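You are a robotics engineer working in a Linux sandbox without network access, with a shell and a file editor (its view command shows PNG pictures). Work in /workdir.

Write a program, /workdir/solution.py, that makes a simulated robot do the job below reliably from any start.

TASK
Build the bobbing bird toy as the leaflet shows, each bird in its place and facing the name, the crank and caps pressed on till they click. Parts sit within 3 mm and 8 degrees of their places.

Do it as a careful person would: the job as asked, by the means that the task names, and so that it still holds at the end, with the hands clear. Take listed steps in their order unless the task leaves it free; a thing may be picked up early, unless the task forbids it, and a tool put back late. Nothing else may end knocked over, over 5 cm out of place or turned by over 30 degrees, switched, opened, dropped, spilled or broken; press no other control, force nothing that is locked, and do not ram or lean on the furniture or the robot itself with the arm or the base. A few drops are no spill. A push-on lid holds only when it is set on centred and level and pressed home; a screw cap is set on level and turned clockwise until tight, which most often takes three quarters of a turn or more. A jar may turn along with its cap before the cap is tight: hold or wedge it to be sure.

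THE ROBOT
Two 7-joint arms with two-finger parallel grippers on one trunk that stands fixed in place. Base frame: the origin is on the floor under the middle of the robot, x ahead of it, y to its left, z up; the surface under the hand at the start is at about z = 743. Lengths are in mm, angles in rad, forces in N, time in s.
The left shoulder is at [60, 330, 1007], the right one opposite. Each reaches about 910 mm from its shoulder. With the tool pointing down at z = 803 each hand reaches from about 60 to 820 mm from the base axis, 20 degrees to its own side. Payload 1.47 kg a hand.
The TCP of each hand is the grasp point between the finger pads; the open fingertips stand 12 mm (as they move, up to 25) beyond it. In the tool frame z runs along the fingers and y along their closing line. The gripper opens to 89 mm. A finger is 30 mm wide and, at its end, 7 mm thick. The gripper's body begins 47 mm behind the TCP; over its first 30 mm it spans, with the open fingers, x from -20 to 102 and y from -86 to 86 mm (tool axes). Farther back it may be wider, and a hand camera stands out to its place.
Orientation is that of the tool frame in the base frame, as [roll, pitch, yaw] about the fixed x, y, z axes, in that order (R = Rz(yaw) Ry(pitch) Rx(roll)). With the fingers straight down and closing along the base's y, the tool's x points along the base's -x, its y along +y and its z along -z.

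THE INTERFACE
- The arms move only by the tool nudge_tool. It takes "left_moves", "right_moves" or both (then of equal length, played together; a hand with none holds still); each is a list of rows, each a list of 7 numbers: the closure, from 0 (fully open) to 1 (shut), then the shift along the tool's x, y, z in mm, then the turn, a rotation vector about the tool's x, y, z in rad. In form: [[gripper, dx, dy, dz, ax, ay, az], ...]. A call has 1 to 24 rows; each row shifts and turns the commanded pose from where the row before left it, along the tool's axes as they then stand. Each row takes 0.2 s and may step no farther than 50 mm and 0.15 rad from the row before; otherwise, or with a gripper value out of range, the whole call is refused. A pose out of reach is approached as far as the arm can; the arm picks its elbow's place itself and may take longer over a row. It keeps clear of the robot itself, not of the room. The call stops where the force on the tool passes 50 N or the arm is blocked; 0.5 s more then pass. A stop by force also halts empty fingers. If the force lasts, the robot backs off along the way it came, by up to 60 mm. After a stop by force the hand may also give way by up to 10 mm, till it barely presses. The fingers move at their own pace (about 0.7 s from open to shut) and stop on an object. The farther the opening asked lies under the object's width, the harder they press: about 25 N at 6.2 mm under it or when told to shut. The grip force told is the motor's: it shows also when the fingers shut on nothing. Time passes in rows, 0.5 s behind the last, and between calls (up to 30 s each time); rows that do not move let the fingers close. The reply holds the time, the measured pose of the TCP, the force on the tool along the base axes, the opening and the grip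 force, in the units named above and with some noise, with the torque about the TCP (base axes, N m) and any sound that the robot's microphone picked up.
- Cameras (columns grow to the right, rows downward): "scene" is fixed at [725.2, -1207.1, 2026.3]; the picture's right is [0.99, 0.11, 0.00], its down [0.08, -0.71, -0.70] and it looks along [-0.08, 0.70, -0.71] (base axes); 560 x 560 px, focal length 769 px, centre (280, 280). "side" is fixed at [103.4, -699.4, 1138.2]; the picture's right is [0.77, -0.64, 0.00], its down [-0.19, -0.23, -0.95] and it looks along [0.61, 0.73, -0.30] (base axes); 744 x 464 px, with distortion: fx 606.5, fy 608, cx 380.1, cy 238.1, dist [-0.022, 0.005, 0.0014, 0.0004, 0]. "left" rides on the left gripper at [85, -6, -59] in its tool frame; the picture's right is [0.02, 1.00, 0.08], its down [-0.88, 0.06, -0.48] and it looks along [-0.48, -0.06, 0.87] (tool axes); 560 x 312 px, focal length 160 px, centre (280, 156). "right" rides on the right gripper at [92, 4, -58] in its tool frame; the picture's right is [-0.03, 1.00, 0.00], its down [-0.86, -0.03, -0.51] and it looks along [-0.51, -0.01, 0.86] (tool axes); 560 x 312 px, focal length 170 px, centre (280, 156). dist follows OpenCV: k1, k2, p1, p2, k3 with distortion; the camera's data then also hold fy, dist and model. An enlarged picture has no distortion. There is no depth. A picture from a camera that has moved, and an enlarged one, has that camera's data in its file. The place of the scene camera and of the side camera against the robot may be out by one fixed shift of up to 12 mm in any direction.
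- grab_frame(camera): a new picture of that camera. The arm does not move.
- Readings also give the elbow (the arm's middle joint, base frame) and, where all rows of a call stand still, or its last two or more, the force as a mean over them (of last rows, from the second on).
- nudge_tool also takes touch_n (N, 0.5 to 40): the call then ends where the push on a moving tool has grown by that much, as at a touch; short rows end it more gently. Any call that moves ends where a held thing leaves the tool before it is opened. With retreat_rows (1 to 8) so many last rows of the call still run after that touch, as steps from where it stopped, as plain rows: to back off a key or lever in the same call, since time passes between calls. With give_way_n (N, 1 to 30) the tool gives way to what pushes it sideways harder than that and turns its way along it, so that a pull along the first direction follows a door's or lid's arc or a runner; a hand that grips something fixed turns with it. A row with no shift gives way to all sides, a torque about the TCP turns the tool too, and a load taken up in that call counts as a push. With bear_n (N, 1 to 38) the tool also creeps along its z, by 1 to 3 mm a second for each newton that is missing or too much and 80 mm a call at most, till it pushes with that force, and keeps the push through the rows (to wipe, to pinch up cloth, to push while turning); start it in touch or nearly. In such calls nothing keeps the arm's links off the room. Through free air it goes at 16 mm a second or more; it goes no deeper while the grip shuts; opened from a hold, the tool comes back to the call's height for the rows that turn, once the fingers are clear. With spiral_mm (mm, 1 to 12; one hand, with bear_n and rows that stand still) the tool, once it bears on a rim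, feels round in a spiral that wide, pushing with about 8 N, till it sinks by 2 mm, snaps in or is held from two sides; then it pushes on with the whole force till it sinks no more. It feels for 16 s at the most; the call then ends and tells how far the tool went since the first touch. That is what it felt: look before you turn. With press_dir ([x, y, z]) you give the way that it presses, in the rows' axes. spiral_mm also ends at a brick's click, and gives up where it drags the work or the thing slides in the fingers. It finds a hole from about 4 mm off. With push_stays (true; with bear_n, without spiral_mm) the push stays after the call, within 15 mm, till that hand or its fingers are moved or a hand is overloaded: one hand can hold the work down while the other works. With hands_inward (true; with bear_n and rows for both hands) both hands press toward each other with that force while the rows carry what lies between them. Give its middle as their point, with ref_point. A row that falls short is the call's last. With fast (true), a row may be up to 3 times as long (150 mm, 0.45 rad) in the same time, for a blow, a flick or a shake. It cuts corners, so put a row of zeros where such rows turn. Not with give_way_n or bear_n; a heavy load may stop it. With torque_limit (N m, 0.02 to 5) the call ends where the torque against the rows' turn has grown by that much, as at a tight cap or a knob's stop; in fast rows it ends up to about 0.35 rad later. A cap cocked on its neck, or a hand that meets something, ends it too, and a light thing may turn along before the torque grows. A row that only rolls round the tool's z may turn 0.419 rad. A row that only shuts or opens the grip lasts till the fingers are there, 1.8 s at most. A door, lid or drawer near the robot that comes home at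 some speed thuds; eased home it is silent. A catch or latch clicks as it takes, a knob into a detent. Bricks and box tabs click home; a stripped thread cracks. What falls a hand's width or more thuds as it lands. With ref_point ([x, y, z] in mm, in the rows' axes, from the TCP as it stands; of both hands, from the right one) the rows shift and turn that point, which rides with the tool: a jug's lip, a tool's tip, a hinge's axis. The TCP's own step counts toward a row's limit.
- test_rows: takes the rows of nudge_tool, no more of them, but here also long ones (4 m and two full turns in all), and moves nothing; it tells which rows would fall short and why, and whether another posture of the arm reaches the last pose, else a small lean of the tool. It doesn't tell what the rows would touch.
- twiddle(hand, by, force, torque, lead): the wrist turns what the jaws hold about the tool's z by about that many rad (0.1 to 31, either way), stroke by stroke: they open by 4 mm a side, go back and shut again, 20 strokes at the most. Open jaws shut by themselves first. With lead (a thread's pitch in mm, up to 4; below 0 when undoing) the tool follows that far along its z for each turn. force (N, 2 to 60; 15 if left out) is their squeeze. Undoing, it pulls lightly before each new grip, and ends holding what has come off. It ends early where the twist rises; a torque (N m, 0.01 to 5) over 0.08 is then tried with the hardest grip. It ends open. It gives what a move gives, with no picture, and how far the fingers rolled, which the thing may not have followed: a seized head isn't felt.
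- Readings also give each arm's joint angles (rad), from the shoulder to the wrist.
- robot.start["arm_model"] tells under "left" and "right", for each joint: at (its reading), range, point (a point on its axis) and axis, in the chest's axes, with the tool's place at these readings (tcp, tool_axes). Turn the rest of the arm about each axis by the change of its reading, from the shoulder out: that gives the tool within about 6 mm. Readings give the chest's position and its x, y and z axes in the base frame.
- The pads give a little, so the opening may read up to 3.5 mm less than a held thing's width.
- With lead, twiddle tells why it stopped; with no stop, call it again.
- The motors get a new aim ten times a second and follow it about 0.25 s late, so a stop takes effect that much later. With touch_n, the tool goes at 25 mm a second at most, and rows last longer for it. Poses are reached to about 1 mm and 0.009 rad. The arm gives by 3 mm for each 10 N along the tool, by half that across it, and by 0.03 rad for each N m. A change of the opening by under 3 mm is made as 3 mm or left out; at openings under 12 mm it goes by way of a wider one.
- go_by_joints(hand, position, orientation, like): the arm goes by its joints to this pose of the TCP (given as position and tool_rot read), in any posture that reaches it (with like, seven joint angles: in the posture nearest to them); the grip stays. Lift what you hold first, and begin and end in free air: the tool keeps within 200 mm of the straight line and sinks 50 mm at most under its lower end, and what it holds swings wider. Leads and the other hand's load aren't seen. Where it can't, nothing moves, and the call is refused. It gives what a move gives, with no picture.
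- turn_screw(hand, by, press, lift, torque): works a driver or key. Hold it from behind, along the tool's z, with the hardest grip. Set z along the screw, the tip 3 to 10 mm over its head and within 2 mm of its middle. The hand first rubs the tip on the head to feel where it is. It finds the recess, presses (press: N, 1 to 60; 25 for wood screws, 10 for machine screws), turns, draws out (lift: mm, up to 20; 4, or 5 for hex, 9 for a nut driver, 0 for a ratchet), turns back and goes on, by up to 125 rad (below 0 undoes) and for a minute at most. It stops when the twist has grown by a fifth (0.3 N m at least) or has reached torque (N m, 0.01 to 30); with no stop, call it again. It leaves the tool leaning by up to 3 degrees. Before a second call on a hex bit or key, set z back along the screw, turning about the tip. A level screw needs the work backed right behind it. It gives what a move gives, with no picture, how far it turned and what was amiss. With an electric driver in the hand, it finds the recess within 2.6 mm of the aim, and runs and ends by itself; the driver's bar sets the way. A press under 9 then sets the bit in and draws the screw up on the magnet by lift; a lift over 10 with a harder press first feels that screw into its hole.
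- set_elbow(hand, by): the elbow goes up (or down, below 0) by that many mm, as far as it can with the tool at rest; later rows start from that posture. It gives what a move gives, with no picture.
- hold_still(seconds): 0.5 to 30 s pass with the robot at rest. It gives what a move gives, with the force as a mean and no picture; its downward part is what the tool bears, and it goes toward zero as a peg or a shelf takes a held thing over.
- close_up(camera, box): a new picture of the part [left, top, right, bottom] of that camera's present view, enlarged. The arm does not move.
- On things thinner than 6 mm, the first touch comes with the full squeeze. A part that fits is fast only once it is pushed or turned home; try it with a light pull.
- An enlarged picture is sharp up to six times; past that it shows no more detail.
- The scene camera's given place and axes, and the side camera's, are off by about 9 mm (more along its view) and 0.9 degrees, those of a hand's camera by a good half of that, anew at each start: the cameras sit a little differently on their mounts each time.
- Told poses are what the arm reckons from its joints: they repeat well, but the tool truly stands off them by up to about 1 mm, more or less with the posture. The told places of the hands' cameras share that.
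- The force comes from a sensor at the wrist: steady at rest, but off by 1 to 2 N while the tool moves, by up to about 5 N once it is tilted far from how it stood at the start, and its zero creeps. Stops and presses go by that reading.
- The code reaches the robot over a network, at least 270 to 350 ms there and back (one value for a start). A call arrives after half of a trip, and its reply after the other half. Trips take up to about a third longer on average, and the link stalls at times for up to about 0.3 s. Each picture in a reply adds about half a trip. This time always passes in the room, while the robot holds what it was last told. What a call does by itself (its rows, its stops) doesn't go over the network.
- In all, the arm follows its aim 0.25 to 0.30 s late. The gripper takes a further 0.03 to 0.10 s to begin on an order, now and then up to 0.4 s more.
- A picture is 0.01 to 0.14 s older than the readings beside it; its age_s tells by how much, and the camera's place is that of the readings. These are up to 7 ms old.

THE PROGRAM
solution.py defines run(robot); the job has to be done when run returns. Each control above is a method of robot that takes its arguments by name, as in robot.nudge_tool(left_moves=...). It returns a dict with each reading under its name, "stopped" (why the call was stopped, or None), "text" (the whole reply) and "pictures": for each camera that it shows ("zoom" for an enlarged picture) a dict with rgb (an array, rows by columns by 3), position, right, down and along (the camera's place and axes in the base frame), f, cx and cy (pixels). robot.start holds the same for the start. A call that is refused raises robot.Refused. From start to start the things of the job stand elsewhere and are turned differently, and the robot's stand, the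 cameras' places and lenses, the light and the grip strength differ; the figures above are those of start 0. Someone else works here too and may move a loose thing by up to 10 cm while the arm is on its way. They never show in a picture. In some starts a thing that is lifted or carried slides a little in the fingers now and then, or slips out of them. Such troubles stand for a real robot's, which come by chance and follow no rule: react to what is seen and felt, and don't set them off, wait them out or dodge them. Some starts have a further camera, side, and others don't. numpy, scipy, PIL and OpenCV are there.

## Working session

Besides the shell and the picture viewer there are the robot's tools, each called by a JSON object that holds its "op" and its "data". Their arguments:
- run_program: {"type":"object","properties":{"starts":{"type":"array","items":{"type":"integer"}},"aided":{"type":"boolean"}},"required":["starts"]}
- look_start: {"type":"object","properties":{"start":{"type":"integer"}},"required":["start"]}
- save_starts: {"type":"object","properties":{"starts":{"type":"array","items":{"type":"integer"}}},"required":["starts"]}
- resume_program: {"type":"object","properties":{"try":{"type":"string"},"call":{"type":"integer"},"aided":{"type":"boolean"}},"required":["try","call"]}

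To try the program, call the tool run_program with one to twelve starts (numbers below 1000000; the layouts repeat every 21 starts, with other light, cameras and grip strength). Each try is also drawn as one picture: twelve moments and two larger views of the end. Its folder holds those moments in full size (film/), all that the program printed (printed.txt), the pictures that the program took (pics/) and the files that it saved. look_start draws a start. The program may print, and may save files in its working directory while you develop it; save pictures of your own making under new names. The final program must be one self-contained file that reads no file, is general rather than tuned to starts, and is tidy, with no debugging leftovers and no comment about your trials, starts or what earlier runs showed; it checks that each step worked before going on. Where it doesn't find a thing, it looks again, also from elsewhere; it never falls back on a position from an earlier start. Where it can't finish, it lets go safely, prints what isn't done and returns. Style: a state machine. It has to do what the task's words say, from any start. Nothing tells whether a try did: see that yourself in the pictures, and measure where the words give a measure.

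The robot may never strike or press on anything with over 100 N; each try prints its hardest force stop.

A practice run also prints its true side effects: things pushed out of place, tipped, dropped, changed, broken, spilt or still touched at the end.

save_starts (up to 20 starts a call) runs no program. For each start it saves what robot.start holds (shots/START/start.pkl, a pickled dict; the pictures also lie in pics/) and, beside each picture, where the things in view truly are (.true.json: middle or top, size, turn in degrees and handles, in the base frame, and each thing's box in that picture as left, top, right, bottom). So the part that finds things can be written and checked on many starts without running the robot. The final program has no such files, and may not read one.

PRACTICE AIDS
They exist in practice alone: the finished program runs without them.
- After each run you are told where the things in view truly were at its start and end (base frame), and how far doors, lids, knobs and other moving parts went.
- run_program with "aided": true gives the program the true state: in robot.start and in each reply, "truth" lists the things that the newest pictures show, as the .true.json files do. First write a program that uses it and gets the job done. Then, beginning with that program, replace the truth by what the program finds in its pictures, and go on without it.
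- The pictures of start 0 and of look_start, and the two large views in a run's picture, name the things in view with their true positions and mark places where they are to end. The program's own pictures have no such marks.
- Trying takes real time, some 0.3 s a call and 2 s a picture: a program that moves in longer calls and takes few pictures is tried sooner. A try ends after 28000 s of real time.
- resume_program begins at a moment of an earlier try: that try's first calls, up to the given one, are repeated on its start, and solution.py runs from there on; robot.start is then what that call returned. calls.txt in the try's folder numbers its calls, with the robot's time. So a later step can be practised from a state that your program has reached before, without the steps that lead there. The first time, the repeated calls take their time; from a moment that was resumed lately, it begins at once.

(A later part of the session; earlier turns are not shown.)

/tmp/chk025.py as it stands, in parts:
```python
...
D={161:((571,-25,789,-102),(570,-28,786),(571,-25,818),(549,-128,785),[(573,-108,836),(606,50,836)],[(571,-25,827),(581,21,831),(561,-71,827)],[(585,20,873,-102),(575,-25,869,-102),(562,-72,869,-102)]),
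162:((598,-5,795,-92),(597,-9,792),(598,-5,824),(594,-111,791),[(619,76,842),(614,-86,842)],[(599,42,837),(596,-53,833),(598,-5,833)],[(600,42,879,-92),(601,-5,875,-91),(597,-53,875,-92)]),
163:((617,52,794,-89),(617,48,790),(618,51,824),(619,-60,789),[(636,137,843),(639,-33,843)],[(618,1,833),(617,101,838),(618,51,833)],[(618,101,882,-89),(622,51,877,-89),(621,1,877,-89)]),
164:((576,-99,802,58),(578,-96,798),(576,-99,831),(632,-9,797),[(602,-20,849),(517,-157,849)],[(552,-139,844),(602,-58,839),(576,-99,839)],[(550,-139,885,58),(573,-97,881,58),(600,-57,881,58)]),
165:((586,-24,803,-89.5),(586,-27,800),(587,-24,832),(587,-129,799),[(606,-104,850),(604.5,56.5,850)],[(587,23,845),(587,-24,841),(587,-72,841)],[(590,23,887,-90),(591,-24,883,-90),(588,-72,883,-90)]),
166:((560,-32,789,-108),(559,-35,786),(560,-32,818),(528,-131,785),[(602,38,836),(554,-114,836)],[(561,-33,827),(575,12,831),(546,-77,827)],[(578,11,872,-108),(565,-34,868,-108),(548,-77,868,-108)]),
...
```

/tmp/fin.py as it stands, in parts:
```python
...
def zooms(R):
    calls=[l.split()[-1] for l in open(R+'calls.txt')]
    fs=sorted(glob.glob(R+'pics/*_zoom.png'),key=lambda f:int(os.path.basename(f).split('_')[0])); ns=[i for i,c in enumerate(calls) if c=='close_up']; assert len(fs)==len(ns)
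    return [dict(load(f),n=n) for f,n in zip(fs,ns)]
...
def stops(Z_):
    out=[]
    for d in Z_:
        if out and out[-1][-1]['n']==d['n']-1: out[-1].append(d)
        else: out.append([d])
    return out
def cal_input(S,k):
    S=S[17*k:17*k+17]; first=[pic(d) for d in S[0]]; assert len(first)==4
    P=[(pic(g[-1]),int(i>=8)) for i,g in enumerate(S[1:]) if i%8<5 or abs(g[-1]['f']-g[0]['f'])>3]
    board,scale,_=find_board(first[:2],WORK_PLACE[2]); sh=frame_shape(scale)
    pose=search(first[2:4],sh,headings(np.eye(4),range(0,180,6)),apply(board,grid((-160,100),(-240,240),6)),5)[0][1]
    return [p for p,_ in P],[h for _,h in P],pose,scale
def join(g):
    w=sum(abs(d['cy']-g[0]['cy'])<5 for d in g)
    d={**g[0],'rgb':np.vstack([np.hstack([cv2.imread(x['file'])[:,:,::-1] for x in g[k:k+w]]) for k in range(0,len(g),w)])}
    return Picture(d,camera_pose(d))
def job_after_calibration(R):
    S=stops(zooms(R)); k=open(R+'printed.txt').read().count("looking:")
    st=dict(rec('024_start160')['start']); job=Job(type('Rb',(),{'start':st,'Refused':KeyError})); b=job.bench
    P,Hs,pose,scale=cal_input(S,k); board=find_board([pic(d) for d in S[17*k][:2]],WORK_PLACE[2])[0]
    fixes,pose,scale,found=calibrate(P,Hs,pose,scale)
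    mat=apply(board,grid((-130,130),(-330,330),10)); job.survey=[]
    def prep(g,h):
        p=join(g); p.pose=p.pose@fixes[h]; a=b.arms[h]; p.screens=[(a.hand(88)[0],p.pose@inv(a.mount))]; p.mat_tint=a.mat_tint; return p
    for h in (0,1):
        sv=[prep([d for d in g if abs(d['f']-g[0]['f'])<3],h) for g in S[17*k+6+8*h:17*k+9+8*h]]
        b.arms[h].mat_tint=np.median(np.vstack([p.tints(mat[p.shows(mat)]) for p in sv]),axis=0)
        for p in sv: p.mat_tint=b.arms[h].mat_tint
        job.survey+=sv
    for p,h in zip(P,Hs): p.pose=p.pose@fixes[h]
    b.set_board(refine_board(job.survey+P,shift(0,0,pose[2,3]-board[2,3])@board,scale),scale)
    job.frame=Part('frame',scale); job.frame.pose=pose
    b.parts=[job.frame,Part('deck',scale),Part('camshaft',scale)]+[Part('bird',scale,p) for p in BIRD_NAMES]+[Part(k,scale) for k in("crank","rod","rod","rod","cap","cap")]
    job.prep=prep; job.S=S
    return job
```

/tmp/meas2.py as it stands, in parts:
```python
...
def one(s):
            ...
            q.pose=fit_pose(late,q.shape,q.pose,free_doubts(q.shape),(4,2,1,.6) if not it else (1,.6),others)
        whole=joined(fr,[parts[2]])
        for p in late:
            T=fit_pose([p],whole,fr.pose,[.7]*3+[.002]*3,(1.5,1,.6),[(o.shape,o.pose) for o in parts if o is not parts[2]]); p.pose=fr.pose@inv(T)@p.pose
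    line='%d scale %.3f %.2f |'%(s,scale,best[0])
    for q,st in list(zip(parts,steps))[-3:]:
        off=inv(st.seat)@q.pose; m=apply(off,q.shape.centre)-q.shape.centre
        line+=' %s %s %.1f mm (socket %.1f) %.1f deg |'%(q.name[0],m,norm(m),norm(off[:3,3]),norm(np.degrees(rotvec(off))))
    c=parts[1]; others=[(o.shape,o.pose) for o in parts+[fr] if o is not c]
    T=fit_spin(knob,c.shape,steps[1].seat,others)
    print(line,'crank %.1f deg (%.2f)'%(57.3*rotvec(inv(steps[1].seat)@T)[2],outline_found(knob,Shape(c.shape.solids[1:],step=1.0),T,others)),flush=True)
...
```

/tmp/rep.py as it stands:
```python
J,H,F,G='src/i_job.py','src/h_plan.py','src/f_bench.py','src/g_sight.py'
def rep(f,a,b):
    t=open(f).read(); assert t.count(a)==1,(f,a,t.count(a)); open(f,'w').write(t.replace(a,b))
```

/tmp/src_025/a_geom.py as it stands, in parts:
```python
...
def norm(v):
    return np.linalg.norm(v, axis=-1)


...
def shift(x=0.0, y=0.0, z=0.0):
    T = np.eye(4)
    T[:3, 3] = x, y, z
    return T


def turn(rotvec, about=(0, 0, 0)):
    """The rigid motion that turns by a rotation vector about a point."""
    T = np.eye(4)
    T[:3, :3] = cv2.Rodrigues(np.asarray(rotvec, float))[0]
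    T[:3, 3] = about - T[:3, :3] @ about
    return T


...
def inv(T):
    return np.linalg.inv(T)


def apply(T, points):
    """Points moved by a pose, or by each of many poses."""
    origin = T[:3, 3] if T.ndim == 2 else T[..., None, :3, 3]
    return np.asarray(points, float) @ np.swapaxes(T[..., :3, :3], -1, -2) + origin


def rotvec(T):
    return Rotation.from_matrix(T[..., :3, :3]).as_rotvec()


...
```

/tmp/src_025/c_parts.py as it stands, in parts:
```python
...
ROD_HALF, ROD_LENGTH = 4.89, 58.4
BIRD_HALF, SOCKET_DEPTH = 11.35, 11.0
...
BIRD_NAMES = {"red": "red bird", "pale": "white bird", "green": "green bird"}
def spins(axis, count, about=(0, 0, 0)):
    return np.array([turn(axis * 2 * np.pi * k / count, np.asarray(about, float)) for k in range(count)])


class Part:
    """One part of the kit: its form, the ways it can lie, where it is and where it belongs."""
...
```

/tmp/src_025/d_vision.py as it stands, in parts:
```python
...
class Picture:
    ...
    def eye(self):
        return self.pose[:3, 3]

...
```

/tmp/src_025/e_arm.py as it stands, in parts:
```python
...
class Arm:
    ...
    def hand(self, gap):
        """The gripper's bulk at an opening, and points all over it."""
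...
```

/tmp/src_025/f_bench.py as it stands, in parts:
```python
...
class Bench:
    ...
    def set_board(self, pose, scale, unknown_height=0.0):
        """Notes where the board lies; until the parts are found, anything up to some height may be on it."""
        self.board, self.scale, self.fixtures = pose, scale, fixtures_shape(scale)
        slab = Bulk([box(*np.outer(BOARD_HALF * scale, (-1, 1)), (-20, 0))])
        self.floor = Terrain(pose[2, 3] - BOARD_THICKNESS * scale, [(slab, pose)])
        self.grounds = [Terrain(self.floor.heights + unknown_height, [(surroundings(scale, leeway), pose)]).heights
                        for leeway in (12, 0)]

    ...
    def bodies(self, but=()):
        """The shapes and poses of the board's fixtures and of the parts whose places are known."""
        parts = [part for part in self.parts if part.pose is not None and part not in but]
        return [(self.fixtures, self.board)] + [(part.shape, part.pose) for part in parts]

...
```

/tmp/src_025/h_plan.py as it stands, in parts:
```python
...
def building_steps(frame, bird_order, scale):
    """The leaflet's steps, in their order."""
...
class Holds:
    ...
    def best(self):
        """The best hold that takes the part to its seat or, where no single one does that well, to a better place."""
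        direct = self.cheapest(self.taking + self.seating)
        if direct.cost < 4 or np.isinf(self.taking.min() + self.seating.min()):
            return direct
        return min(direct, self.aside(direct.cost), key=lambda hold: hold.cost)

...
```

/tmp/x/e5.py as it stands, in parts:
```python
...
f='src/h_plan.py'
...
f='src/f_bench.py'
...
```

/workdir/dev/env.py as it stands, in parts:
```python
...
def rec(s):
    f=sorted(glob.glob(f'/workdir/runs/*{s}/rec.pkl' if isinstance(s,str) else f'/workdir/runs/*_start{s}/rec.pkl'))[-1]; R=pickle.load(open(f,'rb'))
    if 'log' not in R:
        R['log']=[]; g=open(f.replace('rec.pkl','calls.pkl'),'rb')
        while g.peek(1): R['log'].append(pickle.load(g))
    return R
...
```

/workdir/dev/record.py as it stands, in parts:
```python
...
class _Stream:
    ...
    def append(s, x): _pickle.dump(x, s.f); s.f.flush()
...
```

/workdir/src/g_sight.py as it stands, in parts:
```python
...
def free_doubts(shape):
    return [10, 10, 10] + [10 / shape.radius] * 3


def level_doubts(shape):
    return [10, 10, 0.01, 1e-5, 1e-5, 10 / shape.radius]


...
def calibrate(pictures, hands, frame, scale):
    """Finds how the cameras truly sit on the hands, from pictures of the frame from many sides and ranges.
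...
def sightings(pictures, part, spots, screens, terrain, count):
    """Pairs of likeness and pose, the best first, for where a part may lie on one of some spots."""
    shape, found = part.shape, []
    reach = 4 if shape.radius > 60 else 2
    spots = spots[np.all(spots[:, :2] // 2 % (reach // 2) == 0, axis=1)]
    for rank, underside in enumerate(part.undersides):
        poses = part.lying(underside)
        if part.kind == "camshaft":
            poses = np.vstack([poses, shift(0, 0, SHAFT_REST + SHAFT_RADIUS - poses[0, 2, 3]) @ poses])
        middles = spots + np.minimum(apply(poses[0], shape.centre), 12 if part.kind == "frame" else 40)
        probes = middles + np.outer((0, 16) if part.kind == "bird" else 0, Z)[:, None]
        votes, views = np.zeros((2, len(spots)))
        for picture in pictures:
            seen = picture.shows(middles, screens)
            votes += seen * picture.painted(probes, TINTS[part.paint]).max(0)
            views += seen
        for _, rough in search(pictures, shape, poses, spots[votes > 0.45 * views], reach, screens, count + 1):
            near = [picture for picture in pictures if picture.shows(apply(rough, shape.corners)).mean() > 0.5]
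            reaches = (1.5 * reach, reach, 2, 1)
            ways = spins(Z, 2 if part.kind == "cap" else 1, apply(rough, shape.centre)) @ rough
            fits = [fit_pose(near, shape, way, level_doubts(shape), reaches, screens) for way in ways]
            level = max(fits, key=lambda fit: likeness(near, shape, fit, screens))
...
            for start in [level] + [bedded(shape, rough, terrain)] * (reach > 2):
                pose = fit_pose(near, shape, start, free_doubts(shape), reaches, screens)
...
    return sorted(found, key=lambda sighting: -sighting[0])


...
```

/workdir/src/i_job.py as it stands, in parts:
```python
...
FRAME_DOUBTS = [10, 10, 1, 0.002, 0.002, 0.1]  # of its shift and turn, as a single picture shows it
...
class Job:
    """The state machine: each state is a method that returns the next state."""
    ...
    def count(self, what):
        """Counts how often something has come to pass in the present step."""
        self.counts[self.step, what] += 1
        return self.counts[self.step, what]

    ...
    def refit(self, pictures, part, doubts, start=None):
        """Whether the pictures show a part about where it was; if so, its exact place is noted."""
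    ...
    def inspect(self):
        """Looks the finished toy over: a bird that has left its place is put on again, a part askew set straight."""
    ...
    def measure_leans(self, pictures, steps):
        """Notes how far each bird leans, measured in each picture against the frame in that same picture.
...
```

View /workdir/runs/025_start172/film.png

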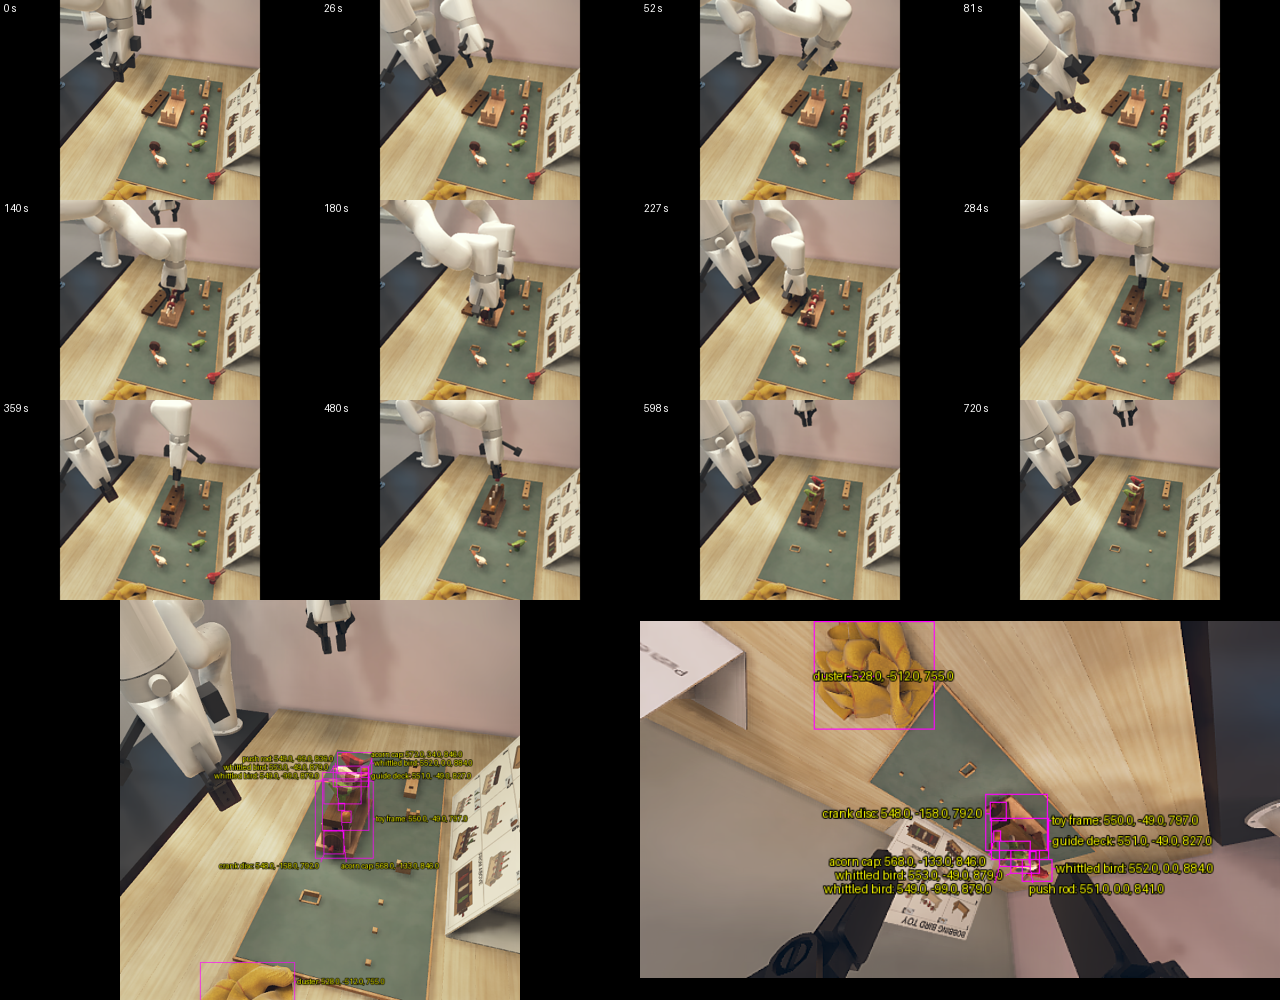

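```bash
cd /workdir && OMP_NUM_THREADS=1 python /tmp/t7.py 015_start38 017_start97 024_start160
```

```text
015_start38
  spots 216, true spot dist 4.6
   rough 0.62 [-4.7  0.8  1.2] [ -3. 177.   0.] dz 1.0
   rough 0.58 [ 0.9  1.  45.1] [   3. -178.    0.] dz 1.0
  spots 214, true spot dist 4.6
   rough 0.61 [-4.   0.8  1.3] [-128.  124.   -4.] dz 1.0
   rough 0.56 [ 1.8 -5.  45.1] [ 128. -124.   -2.] dz -5.0
  spots 216, true spot dist 4.6
   rough 0.65 [-0.6  0.9 -6.9] [180.   3.  -3.] dz 1.0
   rough 0.58 [ -1.5   0.9 -46.4] [   5.    0. -178.] dz 1.0
  spots 214, true spot dist 4.6
   rough 0.62 [-3.8  0.8 -2.4] [ 1.  1. 92.] dz 1.0
   rough 0.55 [ 0.2  1.  45.1] [-124. -128.    2.] dz 1.0
  fit 0.63 [ 0.4 -1.3  0.2] [-172.  -51.    0.]
  fit 0.54 [-0.3  0.9 -0. ] [-0. -0. 92.]
  fit 0.53 [ 0.   0.1 -0.2] [ 1. -0. 74.]
  fit 0.51 [ 0.3 -0.7  0. ] [ 1. -0. 85.]
017_start97
  spots 280, true spot dist 3.5
   rough 0.64 [-3.1  0.7  1.9] [ -6. 177.   0.] dz 0.9
   rough 0.55 [ 2.3  1.  45.6] [   6. -178.   -0.] dz 0.9
  spots 282, true spot dist 3.5
   rough 0.62 [-2.4  0.8  1.9] [-130.  121.   -3.] dz 0.9
   rough 0.54 [  0.3   1.  -46.8] [ 131. -122.   -2.] dz 0.9
  spots 280, true spot dist 3.5
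   rough 0.66 [-2.8  0.7  1.9] [-180.   -6.    3.] dz 0.9
   rough 0.53 [  1.4  -4.5 -42.4] [   5.    0. -176.] dz -4.6
  spots 282, true spot dist 3.5
   rough 0.66 [-3.8  0.7  1.8] [121. 130.   4.] dz 0.9
   rough 0.53 [ 2.  -5.  45.6] [-122. -131.    2.] dz -5.0
  fit 0.75 [-0.1  0.2 -0. ] [151.  99.   0.]
  fit 0.75 [-0.1  0.2 -0. ] [151.  99.   0.]
  fit 0.75 [-0.  0. -0.] [-156.  -90.    0.]
  fit 0.69 [-0.4  0.9 -0.4] [123. 131.   0.]
024_start160
  spots 226, true spot dist 3.6
   rough 0.62 [-3.2  0.7  2.2] [   2. -178.    0.] dz 0.8
   rough 0.53 [-2.7  0.7 46.3] [ -2. 172.   0.] dz 0.8
  spots 219, true spot dist 3.6
   rough 0.64 [-2.5  0.7  2.2] [ 128. -125.   -2.] dz 0.8
   rough 0.52 [ -0.3   0.8 -42. ] [ -1.   1. -89.] dz 0.8
  spots 226, true spot dist 3.6
   rough 0.70 [ 0.3  0.8 -2.2] [180.   2.  -3.] dz 0.8
   rough 0.51 [  0.7   0.8 -42.1] [   5.    0. -179.] dz 0.8
  spots 219, true spot dist 3.6
   rough 0.70 [-0.4  0.8 -2.2] [-125. -128.    2.] dz 0.8
   rough 0.51 [-0.5 -5.1 30. ] [-125. -128.    2.] dz -5.1
  fit 0.72 [-0.   0.2  0. ] [154.  94.   0.]
  fit 0.71 [-0.   0.1  0. ] [153.  95.   0.]
  fit 0.70 [ 0.  -0.3 -0.3] [-160.  -82.    0.]
  fit 0.65 [-0.4  0.8 -0.1] [126. 129.   0.]
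```

```bash
cd /workdir && python - <<'EOF'
exec(open('/tmp/rep.py').read())
rep(G,'spins(Z, 2 if part.kind == "cap" else 1, apply','spins(Z, 2 if part.kind in ("cap", "camshaft") else 1, apply')
EOF
OMP_NUM_THREADS=1 python /tmp/t7.py 015_start38 017_start97 024_start160 024_start152 021_start145 021_start129 017_start89 021_start132 014_start44 021_start137 024_start154 016_start37 016_start70 | grep -A1 -E "^0|fit" | grep -E "^0|fit" | awk '/^0/{print; n=0; next} n++<1'
```

```text
015_start38
  fit 0.85 [-0.3  0.9 -0.1] [-0. -0.  2.]
017_start97
  fit 0.85 [-0.2  0.9 -0.1] [ 0. -0.  4.]
024_start160
  fit 0.82 [-0.1  0.8 -0.1] [ 0. -0.  1.]
024_start152
  fit 0.86 [ 0.  -0.8  0.2] [ -0.   0. -11.]
021_start145
  fit 0.83 [-0.2  1.5 -0.1] [-0.  0. -0.]
021_start129
  fit 0.84 [ 0.4 -0.7  0.8] [ 0. -0. -1.]
017_start89
  fit 0.81 [ 0.  -0.1 -0. ] [ 0.  0. -4.]
021_start132
  fit 0.85 [-0.2  0.9  0.1] [-0. -0.  2.]
014_start44
  fit 0.86 [-0.1  0.5  0.1] [-0.  0. -2.]
021_start137
  fit 0.76 [ 0.  0. -0.] [-0.  0. -0.]
016_start37
  fit 0.83 [-0.   0.  -0.1] [0. 0. 0.]
024_start154
  fit 0.79 [ 0.1  0.  -0.1] [ 0.  0. -0.]
016_start70
  fit 0.82 [ 0.2 -0.   0. ] [-0.  0. -3.]
```

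```bash
cd /workdir && python - <<'EOF'
t=open('/tmp/meas2.py').read()
t=t.replace("    c=parts[1]; others","""    multi=[apply(inv(st.seat)@q.pose,q.shape.centre)-q.shape.centre for q,st in list(zip(parts,steps))[-3:]]
    a=np.radians(f[3]); Rz=np.array([[np.cos(a),np.sin(a),0],[-np.sin(a),np.cos(a),0],[0,0,1]])
    tr=sorted((Rz@(np.array(p[:3])-np.add(f[:3],D[s][2])/2) for p in D[s][6]),key=lambda p:p[0])
    job=Job(type('Rb',(),{'start':rec('024_start160')['start'],'Refused':KeyError})); b=job.bench; b.set_board(shift(0,0,pose[2,3]),scale); job.frame=fr; b.parts=[fr]+parts; job.steps=steps
    for q,st in zip(parts,steps): st.part=q
    for p,t in zip(late,told): p.pose=t@best[1]
    own=[]
    global LOG
    def LOG(*a):
        if a[0]=='leans': own.extend(a[1:])
    job.measure_leans(late,steps[-3:])
    for k in range(3): print('ROW',s,k,'%.1f %.2f %.2f %.1f'%(tr[k][1]-2.4*scale,multi[k][1],np.median(own[k][2]),own[k][1]),own[k][2],flush=True)
    return
    c=parts[1]; others""")
open('/tmp/meas3.py','w').write(t)
EOF
OMP_NUM_THREADS=1 python /tmp/meas3.py 025 | sort | tee /tmp/rows.txt; python - <<'EOF'
import numpy as np
A=np.array([l.split()[1:7] for l in open('/tmp/rows.txt')],float)
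for j,n in((3,'multi'),(4,'own')):
    M=np.c_[A[:,j],np.eye(3)[A[:,1].astype(int)]]; c=np.linalg.lstsq(M,A[:,2],rcond=None)[0]; print(n,c.round(2),np.std(M@c-A[:,2]).round(2))
print(np.polyfit(A[:,4],A[:,3],1))
EOF
```

```text
ROW 161 0 2.0 1.44 1.50 1.7 [1.6, 1.3, 1.5]
ROW 161 1 1.6 1.58 1.50 1.5 [1.5, 1.5, 1.8]
ROW 161 2 -1.4 -1.58 -1.60 1.6 [-1.6, -1.7, -1.3]
ROW 162 0 -2.0 -2.03 -1.90 1.9 [-1.9, -2.6, -1.9]
ROW 162 1 0.7 0.64 0.60 0.6 [0.9, 0.4, 0.6]
ROW 162 2 -1.7 -1.33 -1.50 1.6 [-1.5, -1.7, -1.5]
ROW 163 0 -1.1 -0.86 -0.80 0.9 [-0.8, -0.7, -0.9]
ROW 163 1 2.0 2.54 2.60 2.7 [2.7, 2.5, 2.6]
ROW 163 2 0.2 0.89 0.90 1.0 [0.9, 0.8, 1.0]
ROW 164 0 -1.5 -1.79 -1.50 1.5 [-1.0, -1.5, -2.7]
ROW 164 1 1.3 1.21 1.50 1.5 [1.9, 1.5, 0.7]
ROW 164 2 -0.4 -1.04 -1.00 1.2 [-0.5, -1.0, -1.7]
ROW 165 0 1.6 1.75 1.80 1.8 [1.8, 1.8, 1.6]
ROW 165 1 2.2 2.35 2.30 2.4 [2.3, 2.4, 2.3]
ROW 165 2 -1.3 -0.42 -0.40 0.4 [-0.4, -0.4, -0.4]
ROW 166 0 1.5 2.10 2.00 2.1 [2.6, 1.9, 2.0]
ROW 166 1 3.1 2.60 2.60 2.6 [2.8, 2.4, 2.6]
ROW 166 2 0.2 -0.61 -0.60 0.8 [-0.2, -0.7, -0.6]
ROW 167 0 2.1 1.94 2.00 2.1 [1.9, 2.2, 2.0]
ROW 167 1 1.8 2.05 2.10 2.1 [1.9, 2.1, 2.1]
ROW 167 2 -0.7 -0.10 -0.20 0.2 [-0.3, -0.0, -0.2]
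ROW 168 0 -1.0 -1.23 -0.90 1.0 [-1.7, -0.9, -0.8]
ROW 168 1 2.7 2.25 2.50 2.5 [2.0, 2.5, 2.6]
ROW 168 2 1.3 0.83 1.20 1.2 [0.6, 1.2, 1.2]
ROW 169 0 2.0 2.39 2.50 2.5 [1.8, 2.5, 2.8]
ROW 169 1 2.1 2.37 2.40 2.4 [1.9, 2.4, 2.7]
ROW 169 2 1.2 1.24 1.30 1.3 [0.7, 1.3, 1.5]
ROW 170 0 -1.5 -2.15 -2.50 2.6 [-2.0, -2.5, -2.7]
ROW 170 1 -1.5 -2.26 -2.30 2.4 [-2.1, -2.3, -2.6]
ROW 170 2 -1.5 -1.83 -1.90 2.0 [-1.7, -1.9, -2.4]
ROW 171 0 -1.0 -1.63 -1.60 1.6 [-1.5, -1.8, -1.6]
ROW 171 1 0.6 0.09 0.20 0.5 [0.4, -0.1, 0.2]
ROW 171 2 -1.8 -2.55 -2.50 2.7 [-2.4, -2.8, -2.5]
ROW 172 0 -1.8 -1.97 -2.20 2.2 [-2.2, -2.2, -1.9]
ROW 172 1 0.1 0.49 0.60 0.7 [0.4, 0.6, 0.6]
ROW 172 2 -3.1 -2.03 -2.00 2.0 [-2.2, -2.0, -1.8]
multi [ 0.88  0.09  0.22 -0.12] 0.45
own [ 0.86  0.06  0.2  -0.15] 0.45
[ 0.97738739 -0.03356932]
```

```bash
cd /workdir && grep -n "MOST_ASIDE\b" src/*.py | head -3; sed -n '/    def inspect/,/    def finish/p' runs/025_start166/solution.py; sed -n '/^class Holds/,/^def /p' src/h_plan.py
```

```text
src/h_plan.py:8:MOST_ASIDE, MOST_TURNED = 3.0, np.radians(8)  # how far from its place a part may sit
src/h_plan.py:49:        return norm(apply(off, mark) - mark) < MOST_ASIDE and spin < MOST_TURNED
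src/i_job.py:607:                    step.askew = norm(lean) / MOST_ASIDE
    def inspect(self):
        """Looks the finished toy over: a bird that has left its place is put on again, a part askew set straight."""
        pictures = self.bench.look_round(apply(self.frame.pose, (0, 0, 90)), 115, 3, 2.2)
        if not self.refit(pictures, self.frame, level_doubts(self.frame.shape)):
            raise Trouble("the toy isn't where it was")
        for step in self.steps[-3:]:
            if not (self.refit(pictures, step.part, free_doubts(step.part.shape)) and step.holds(step.part)):
                step.part = None
        if len(self.built()) < len(self.steps):
            raise Trouble("a bird doesn't sit right")
        self.measure_leans(pictures, self.steps[-3:])
        self.measure_spin(self.steps[1])
        for step in self.steps:
            if step.askew > 0.7:
                holds = Holds(self.bench, step.part, step)
                self.step, self.hold = step, holds.cheapest(holds.taking + holds.prices(step.part.pose @ step.righting))
                if np.isfinite(self.hold.cost) and self.count("straightenings") <= 5:
                    return State.APPROACH
        return State.FINISH

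    def measure_leans(self, pictures, steps):
        """Notes how far each bird leans, measured in each picture against the frame in that same picture.

        Its righting leads it a little past upright, which draws the foot of its rod back under it.
        """
        readings, pivot = {step: [] for step in steps}, Z * (SOCKET_DEPTH - 0.75 * ROD_LENGTH)
        for picture in pictures:
            framed = self.refit([picture], self.frame, FRAME_DOUBTS, self.level_frame())
            for step, leans in readings.items():
                if framed and self.refit([picture], step.part, step.slack, step.seat):
                    middle = step.part.shape.centre
                    leans.append((apply(inv(step.seat) @ step.part.pose, middle) - middle) * (1, 1, 0))
                    lean = np.median(leans, axis=0)
                    step.askew = norm(lean) / MOST_ASIDE
                    step.righting = turn(np.cross(lean + 1.1 * unit(lean), Z) / norm(middle - pivot), pivot)

    def measure_spin(self, step):
        """Notes how far the work on rods and birds has turned the shaft, as the crank shows it."""
        step.part.pose = step.seat
        self.follow_crank(step.part)
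        spin = rotvec(inv(step.seat) @ step.part.pose)[2]
        step.askew, step.righting = abs(spin) / MOST_TURNED, turn(-Z * np.clip(spin, -0.25, 0.25))

    def straighten(self):
        """Turns the gripped crank back, or leads the gripped bird upright; come what may, the fingers then open."""
        arm, part = self.hold.arm, self.hold.part
        grasp, part.pose = inv(part.pose) @ arm.pose, part.pose @ self.step.righting
        with suppress(Trouble, self.robot.Refused):
            arm.settle_at(part.pose @ grasp, apply(part.pose, part.shape.centre), Z)
        return State.RELEASE

    def finish(self):
class Holds:
    """The ways to hold a part for a step, and what each costs by arm, twin and grasp."""

    def __init__(self, bench, part, step, ignoring=()):
        self.bench, self.part, self.step, self.terrain = bench, part, step, bench.terrain([part, *ignoring])
        self.grasps, self.widths, self.costs = roomy_ways_to_hold(bench, part, part.shape)
        if part is step.part and part.kind == "crank":
            self.grasps = shift(0, 0, 3) @ self.grasps  # in the finished toy, the deck is close behind it
        self.overhung = abs(apply(inv(self.grasps), part.shape.corners)[..., 1]).max(1) > self.widths / 2 + 4
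        self.taking, self.seating = self.prices(part.pose), self.prices(step.seat).min(1, keepdims=True)
        if part.kind == "crank":
            outside, (bracer, _, _, brace) = step.before(step.seat, step.standoff), plan_brace(bench, self.terrain)
            self.seating = np.maximum(self.seating, self.prices(outside))
            self.seating[bench.arms.index(bracer)] = np.inf
            if brace is None or self.terrain.room(apply(outside, part.shape.skin), 4) < 2:
                self.seating[:] = np.inf

    def prices(self, pose, which=slice(None)):
        """What each hold costs as the part lies in a pose; the fingers also have to get past the part itself."""
        bench, poses, widths = self.bench, pose @ self.part.twins, self.widths[which]
        tools = poses[:, None] @ self.grasps[which]
        costs = np.array([awkwardness(arm, tools, widths, self.terrain, bench.cramped) for arm in bench.arms])
        for lift in (8, 16, 24):
            twin, k = np.nonzero(np.isfinite(costs).any(0) & self.overhung[which])
            passing = inv(poses[twin]) @ backed_off(tools[twin, k], lift)
            costs[:, twin, k] += np.where(clear_of(self.part.shape, bench.arms[0], passing, widths[k], 1), 0, np.inf)
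        return costs + self.costs[which] / 2

    def promising(self, pose, prices):
        """The cheapest grasps among those that keep the fingers above the board as the part lies in a pose."""
        tools = (pose @ self.part.twins)[:, None] @ self.grasps
        x, y, z, height = np.moveaxis(tools[..., 2, :], -1, 0)
        lowest = height + z * fingertip(self.widths) - 16 * abs(x) - abs(y) * self.widths / 2
        good = np.any(from_above(tools, self.bench.cramped) & (lowest > self.bench.board[2, 3]), axis=0)
        return np.argsort(np.where(good, prices.min((0, 1)), np.inf))[:100]

    def cheapest(self, totals, set_down=None):
        hand, twin, k = np.unravel_index(totals.argmin(), totals.shape)
        tool = self.part.pose @ self.part.twins[twin] @ self.grasps[k]
        return Hold(totals.min(), self.part, self.bench.arms[hand], tool, self.widths[k], set_down)

    def best(self):
        """The best hold that takes the part to its seat or, where no single one does that well, to a better place."""
        direct = self.cheapest(self.taking + self.seating)
        if direct.cost < 4 or np.isinf(self.taking.min() + self.seating.min()):
            return direct
        return min(direct, self.aside(direct.cost), key=lambda hold: hold.cost)

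    def aside(self, limit=np.inf):
        """The best hold that puts the part down where it is good to take anew."""
        part, best = self.part, self.cheapest(self.taking + np.inf)
        present = 0 if part.kind == "camshaft" else underside_rank(part)
        lying = resting_poses(self.bench, part, present + 1)
        places = [(pose, pose, rank, 2 + 20 * (part.kind == "camshaft")) for rank, pose in lying]
        if part.kind == "camshaft":
            places = [(pose, pose, 0, 2) for pose in self.step.seat @ spins(Z, 24)] + places
        places += [(just_above(part, pose), pose, rank, 4) for rank, pose in lying if rank < present]
        tilts = angle_between(((self.step.seat @ part.twins)[:, None] @ self.grasps)[..., :3, 2], -Z).min(0)
        for release, pose, rank, price in places:
            prospects = np.minimum(self.seating, 10 + 6 * rank + 12 * tilts * (part.kind == "camshaft"))
            first, last = self.promising(release, self.taking), self.promising(pose, prospects)
            totals = np.full(self.taking.shape, np.inf)
            totals[..., first] = self.taking[..., first] + self.prices(release, first).min(1, keepdims=True) + price
            if totals.min() < min(best.cost, limit):
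                onward = np.min(self.prices(pose, last) + prospects[..., last], initial=45)
                hold = self.cheapest(totals + onward + (onward > 10) * 2 * self.bench.chance.random(), release)
                best = min(best, hold, key=lambda hold: hold.cost)
        return best


def toy_slides(bench, members):
```

```bash
cd /workdir && cat > /tmp/t12.py <<'EOF'
exec(open('/tmp/fin.py').read())
src=open('/tmp/chk025.py').read(); exec(src[:src.index('ph=')])
for s in map(int,sys.argv[1:]):
    job=job_after_calibration(f'/workdir/runs/025_start{s}/'); b=job.bench; S=job.S
    f=D[s][0]; F=turn(Z*np.radians(f[3])); F[:3,3]=*f[:2],job.frame.pose[2,3]; job.frame.pose=F
    job.steps=building_steps(job.frame,['red','pale','green'],b.scale)
    for st in job.steps:
        st.part=next(p for p in b.parts if p.name==st.name and p.pose is None); st.part.pose=st.seat
    groups=[S[-5:-2],S[-2:]]
    def look_round(centre,*a,**k):
        h=int(norm(centre-b.arms[1].shoulder)<norm(centre-b.arms[0].shoulder)); print('hand',h)
        return [job.prep(g,h) for g in groups.pop(0)]
    b.look_round=look_round
    print(s,job.inspect())
EOF
python /tmp/t12.py 166 169
```

```text
hand 1
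refit frame 0.87 [-0.23 -0.7  -0.  ] [0.   0.   0.34]
refit red bird 0.92 [ 2.03 -0.16 -0.94] [ 0.73  2.24 -0.1 ]
final red bird [-0.47  1.02 -0.82] [-2.35  0.01 -0.1 ]
refit white bird 0.9 [ 2.32 -0.92 -0.17] [0.37 2.41 0.21]
final white bird [ 0.33  1.5  -0.06] [-2.41 -0.38  0.21]
refit green bird 0.87 [-0.62  0.58 -0.47] [-0.66 -0.83 -0.07]
final green bird [-0.21 -0.36 -0.5 ] [ 0.99 -0.37 -0.07]
refit frame 0.92 [0.23 0.31 0.2 ] [-0.14  0.14 -0.05]
refit red bird 0.89 [-0.33 -0.53  0.88] [ 0.49 -0.45  0.08]
refit white bird 0.91 [-0.54 -0.18  0.25] [ 0.58 -0.24 -0.03]
refit green bird 0.89 [-0.44 -0.25  0.47] [-0.03  0.26  0.03]
refit frame 0.91 [-0.39 -0.52 -0.62] [0.22 0.25 0.08]
refit red bird 0.92 [-0.32  0.63 -0.06] [-0.51  0.12 -0.12]
refit white bird 0.9 [-0.05  0.44 -0.09] [-0.67  0.13  0.12]
refit green bird 0.88 [-0.11  0.59 -0.09] [-0.03 -0.84 -0.1 ]
refit frame 0.88 [ 0.44  0.11 -0.19] [-0.12 -0.06  0.02]
refit red bird 0.94 [-0.05 -0.33  0.04] [-0.1   0.03 -0.01]
refit white bird 0.87 [-0.08 -0.59  0.04] [-1.47 -0.42  0.12]
refit green bird 0.85 [ 0.02 -0.56  0.05] [-0.08  0.28  0.28]
leans ('red bird', 1.4, [1.8, 1.3, 1.4]) ('white bird', 2.0, [2.0, 1.9, 2.0]) ('green bird', 1.2, [-1.1, -1.4, -1.2])
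hand 1
refit crank 0.76 [-0.49  0.71 -0.03] [-0.22 -0.68  0.02]
spin 0.72
166 State.FINISHTraceback (most recent call last):
  File "/tmp/t12.py", line 4, in <module>
    job=job_after_calibration(f'/workdir/runs/025_start{s}/'); b=job.bench; S=job.S
  File "<string>", line 49, in job_after_calibration
  File "<string>", line 47, in prep
  File "<string>", line 38, in join
    return _nx.concatenate(arrs, 0, dtype=dtype, casting=casting)
           ~~~~~~~~~~~~~~~^^^^^^^^^^^^^^^^^^^^^^^^^^^^^^^^^^^^^^^
ValueError: all the input array dimensions except for the concatenation axis must match exactly, but along dimension 1, the array at index 0 has size 1120 and the array at index 2 has size 560
```

```bash
cd /workdir && python - <<'EOF'
exec(open('/tmp/rep.py').read())
rep(J,'''        Its righting leads it a little past upright, which draws the foot of its rod back under it.
        """
        readings, pivot = {step: [] for step in steps}, Z * (SOCKET_DEPTH - 0.75 * ROD_LENGTH)
''','''        The deck has play on its pins, so it is first measured apart from the frame. A bird's righting
        leads it a little past upright, which draws the foot of its rod back under it.
        """
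        readings, pivot = {step: [] for step in steps}, Z * (SOCKET_DEPTH - 0.75 * ROD_LENGTH)
        for part in (self.frame, self.steps[2].part):
            screens = self.bench.bodies([part])
            part.pose = fit_pose(pictures, part.shape, part.pose, FRAME_DOUBTS, (2, 1, 0.6), screens)
''')
t=open('/tmp/fin.py').read()
t=t.replace("sv=[prep([d for d in g if abs(d['f']-g[0]['f'])<3],h)","sv=[prep([d for d in g if abs(d['f']-g[0]['f'])<1.2][:max(len(g)//2*2,1)],h)")
open('/tmp/fin.py','w').write(t)
EOF
cat > /tmp/t12.py <<'EOF'
exec(open('/tmp/fin.py').read())
from multiprocessing import Pool
src=open('/tmp/chk025.py').read(); exec(src[:src.index('ph=')])
_fp=fit_pose
def one(s):
    global LOG,fit_pose
    R=f'/workdir/runs/025_start{s}/'; S=stops(zooms(R))
    P,Hs,pose,scale=cal_input(S,open(R+'printed.txt').read().count("looking:")); fixes,pose,scale,found=calibrate(P,Hs,pose,scale)
    f=D[s][0]; a=np.radians(f[3]); Rz=np.array([[np.cos(a),np.sin(a),0],[-np.sin(a),np.cos(a),0],[0,0,1]])
    ref=np.mean([Rz@np.array(p[:3]) for p in D[s][:4]]+[Rz@np.array(p)-(0,19.5*scale,0) for p in D[s][4][:1 if s==165 else 2]],axis=0)
    row=[[(Rz@np.array(p[:3]))[1]-(ref[1]+(Rz@f[:3])[1])/2-2.4*scale for p in sorted(D[s][6],key=lambda p:(Rz@p[:3])[0])]]
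    for variant in ('old','new','free'):
        job=Job(type('Rb',(),{'start':rec('024_start160')['start'],'Refused':KeyError})); b=job.bench; b.set_board(shift(0,0,pose[2,3]),scale)
        job.frame=Part('frame',scale); F=turn(Z*a); F[:3,3]=*f[:2],pose[2,3]; job.frame.pose=F
        b.parts=[job.frame,Part('deck',scale),Part('camshaft',scale)]+[Part('bird',scale,p) for p in BIRD_NAMES]+[Part(k,scale) for k in("crank","rod","rod","rod","cap","cap")]
        job.steps=building_steps(job.frame,['red','pale','green'],b.scale)
        for st in job.steps:
            st.part=next(p for p in b.parts if p.name==st.name and p.pose is None); st.part.pose=st.seat
        c=apply(F,(0,0,90)); h=int(norm(c-b.arms[1].shoulder)<norm(c-b.arms[0].shoulder))
        pics=[join(g) for g in S[-5:-2]]
        for p in pics: p.pose=p.pose@fixes[h]; p.screens=[(b.arms[h].hand(88)[0],p.pose@inv(b.arms[h].mount))]
        def LOG(*a):
            if a[0]=='leans': row.append([np.median(x[2]) for x in a[1:]])
        def fit_pose(pictures,shape,pose,doubts,reaches,screens=()):
            if reaches==(2,1,0.6):
                if variant=='old': return pose
                if variant=='free' and shape is not job.frame.shape: doubts=free_doubts(shape)
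            return _fp(pictures,shape,pose,doubts,reaches,screens)
        job.refit(pics,job.frame,level_doubts(job.frame.shape))
        for st in job.steps[-3:]: job.refit(pics,st.part,free_doubts(st.part.shape))
        job.measure_leans(pics,job.steps[-3:])
    off=inv(job.steps[2].seat)@job.steps[2].part.pose
    print(s,*[np.array(r) for r in row],'deck',off[:3,3],57.3*rotvec(off),flush=True); return row
with Pool(2) as P: A=np.array(P.map(one,list(D),1))
for k in (1,2,3): e=A[:,k]-A[:,0]; print(k,e.mean().round(2),e.std().round(2),e.mean(1).std().round(2))
EOF
OMP_NUM_THREADS=1 python /tmp/t12.py
```

```text
162 [-1.8   0.84 -1.48] [-1.8  0.8 -1.2] [-1.8  0.7 -1.3] [-1.8  0.7 -1.3] deck [ 0.46  0.03 -0.1 ] [0.22 0.07 0.07]
161 [ 2.05  1.62 -1.32] [ 1.8  1.9 -1.2] [ 1.5  1.6 -1.5] [ 1.6  1.6 -1.5] deck [ 0.36 -0.28 -0.39] [-0.1   0.05 -0.02]
163 [-0.77  2.36  0.48] [-1.7  1.8  0.1] [-0.9  2.6  0.8] [-0.9  2.6  0.8] deck [0.4  0.55 0.02] [ 0.35  0.11 -0.  ]
164 [-1.59  1.16 -0.54] [-1.4  1.6 -0.9] [-1.7  1.3 -1.2] [-1.7  1.3 -1.2] deck [ 0.46 -0.3   0.4 ] [0.27 0.06 0.06]
165 [ 1.94  2.53 -0.89] [ 1.   1.5 -1.2] [ 1.7  2.2 -0.6] [ 1.6  2.2 -0.6] deck [0.05 0.59 0.21] [ 0.84 -0.01 -0.  ]
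166 [1.47 3.01 0.13] [ 1.4  2.  -1.2] [ 2.1  2.7 -0.5] [ 2.1  2.7 -0.5] deck [-0.3   0.59  0.11] [0.46 0.06 0.02]
167 [ 2.18  1.9  -0.59] [ 2.   2.1 -0.2] [ 2.   2.1 -0.1] [ 2.   2.1 -0.2] deck [-0.04 -0.06 -0.06] [-0.1  -0.09  0.19]
168 [-1.17  2.51  1.18] [-1.2  2.2  0.7] [-1.1  2.3  0.8] [-1.   2.3  1. ] deck [-0.01 -0.05  0.09] [-1.34  0.09  0.24]
169 [2.06 2.13 1.24] [1.6 1.6 0.5] [2.5 2.4 1.3] [2.4 2.4 1.2] deck [-0.29  0.73  1.04] [ 2.46  0.13 -0.07]
170 [-1.67 -1.66 -1.65] [-1.9 -1.9 -1.5] [-2.6 -2.4 -2.1] [-2.6 -2.4 -2.1] deck [ 0.42 -0.19 -0.88] [0.27 0.13 0.15]
171 [-1.17  0.47 -1.95] [-1.3  0.6 -2.1] [-1.4  0.4 -2.3] [-1.4  0.5 -2.4] deck [-0.15 -0.3  -0.47] [-0.42 -0.06 -0.16]
172 [-1.41  0.44 -2.68] [-2.7  0.  -2.5] [-2.1  0.6 -2. ] [-2.1  0.6 -1.9] deck [0.1  0.46 0.25] [ 0.47 -0.12 -0.01]
1 -0.28 0.46 0.34
2 -0.09 0.39 0.24
3 -0.09 0.39 0.23
```

```bash
cd /workdir && python dev/final.py && cp solution.py /tmp/solution_026.py && rm -rf /tmp/src_026 && cp -r src /tmp/src_026 && diff /tmp/solution_025.py solution.py
```

```text
never read: ['_']
2330 lines
1156c1156
<     shape, sighted = frame_shape(scale), []
---
>     shape, sighted, weights = frame_shape(scale), [], []
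1163a1164
>         weights.append(scores.max() ** 2)
1166a1168
>     sighted = [pose if pose[:3, 0] @ frame[:3, 0] > 0 else pose @ turn(Z * np.pi) for pose in sighted]
1182c1184
<         return np.r_[np.ravel(apart), x / doubts]
---
>         return np.r_[np.ravel(np.transpose(apart) * weights), x / doubts]
1185c1187
<     rough = least_squares(misses, 0 * doubts, x_scale=doubts, loss="soft_l1", f_scale=0.5, max_nfev=40).x
---
>     rough = least_squares(misses, 0 * doubts, x_scale=doubts, loss="soft_l1", f_scale=0.5, max_nfev=100).x
1327c1329
<             ways = spins(Z, 2 if part.kind == "cap" else 1, apply(rough, shape.centre)) @ rough
---
>             ways = spins(Z, 2 if part.kind in ("cap", "camshaft") else 1, apply(rough, shape.centre)) @ rough
1330c1332
<             found.append((likeness(near, shape, level, screens) - 0.02 * bool(rank), level))
---
>             found.append((likeness(pictures, shape, level, screens) - 0.02 * bool(rank), level))
1333c1335
<                 found.append((likeness(near, shape, pose, screens) - 0.02 * bool(rank) - 0.04, pose))
---
>                 found.append((likeness(pictures, shape, pose, screens) - 0.02 * bool(rank) - 0.04, pose))
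1855a1858
>                 buried += np.mean(skin[:, 2] < bench.floor.height(skin) - 5)
2275c2278,2279
<         Its righting leads it a little past upright, which draws the foot of its rod back under it.
---
>         The deck has play on its pins, so it is first measured apart from the frame. A bird's righting
>         leads it a little past upright, which draws the foot of its rod back under it.
2277a2282,2284
>         for part in (self.frame, self.steps[2].part):
>             screens = self.bench.bodies([part])
>             part.pose = fit_pose(pictures, part.shape, part.pose, FRAME_DOUBTS, (2, 1, 0.6), screens)
```

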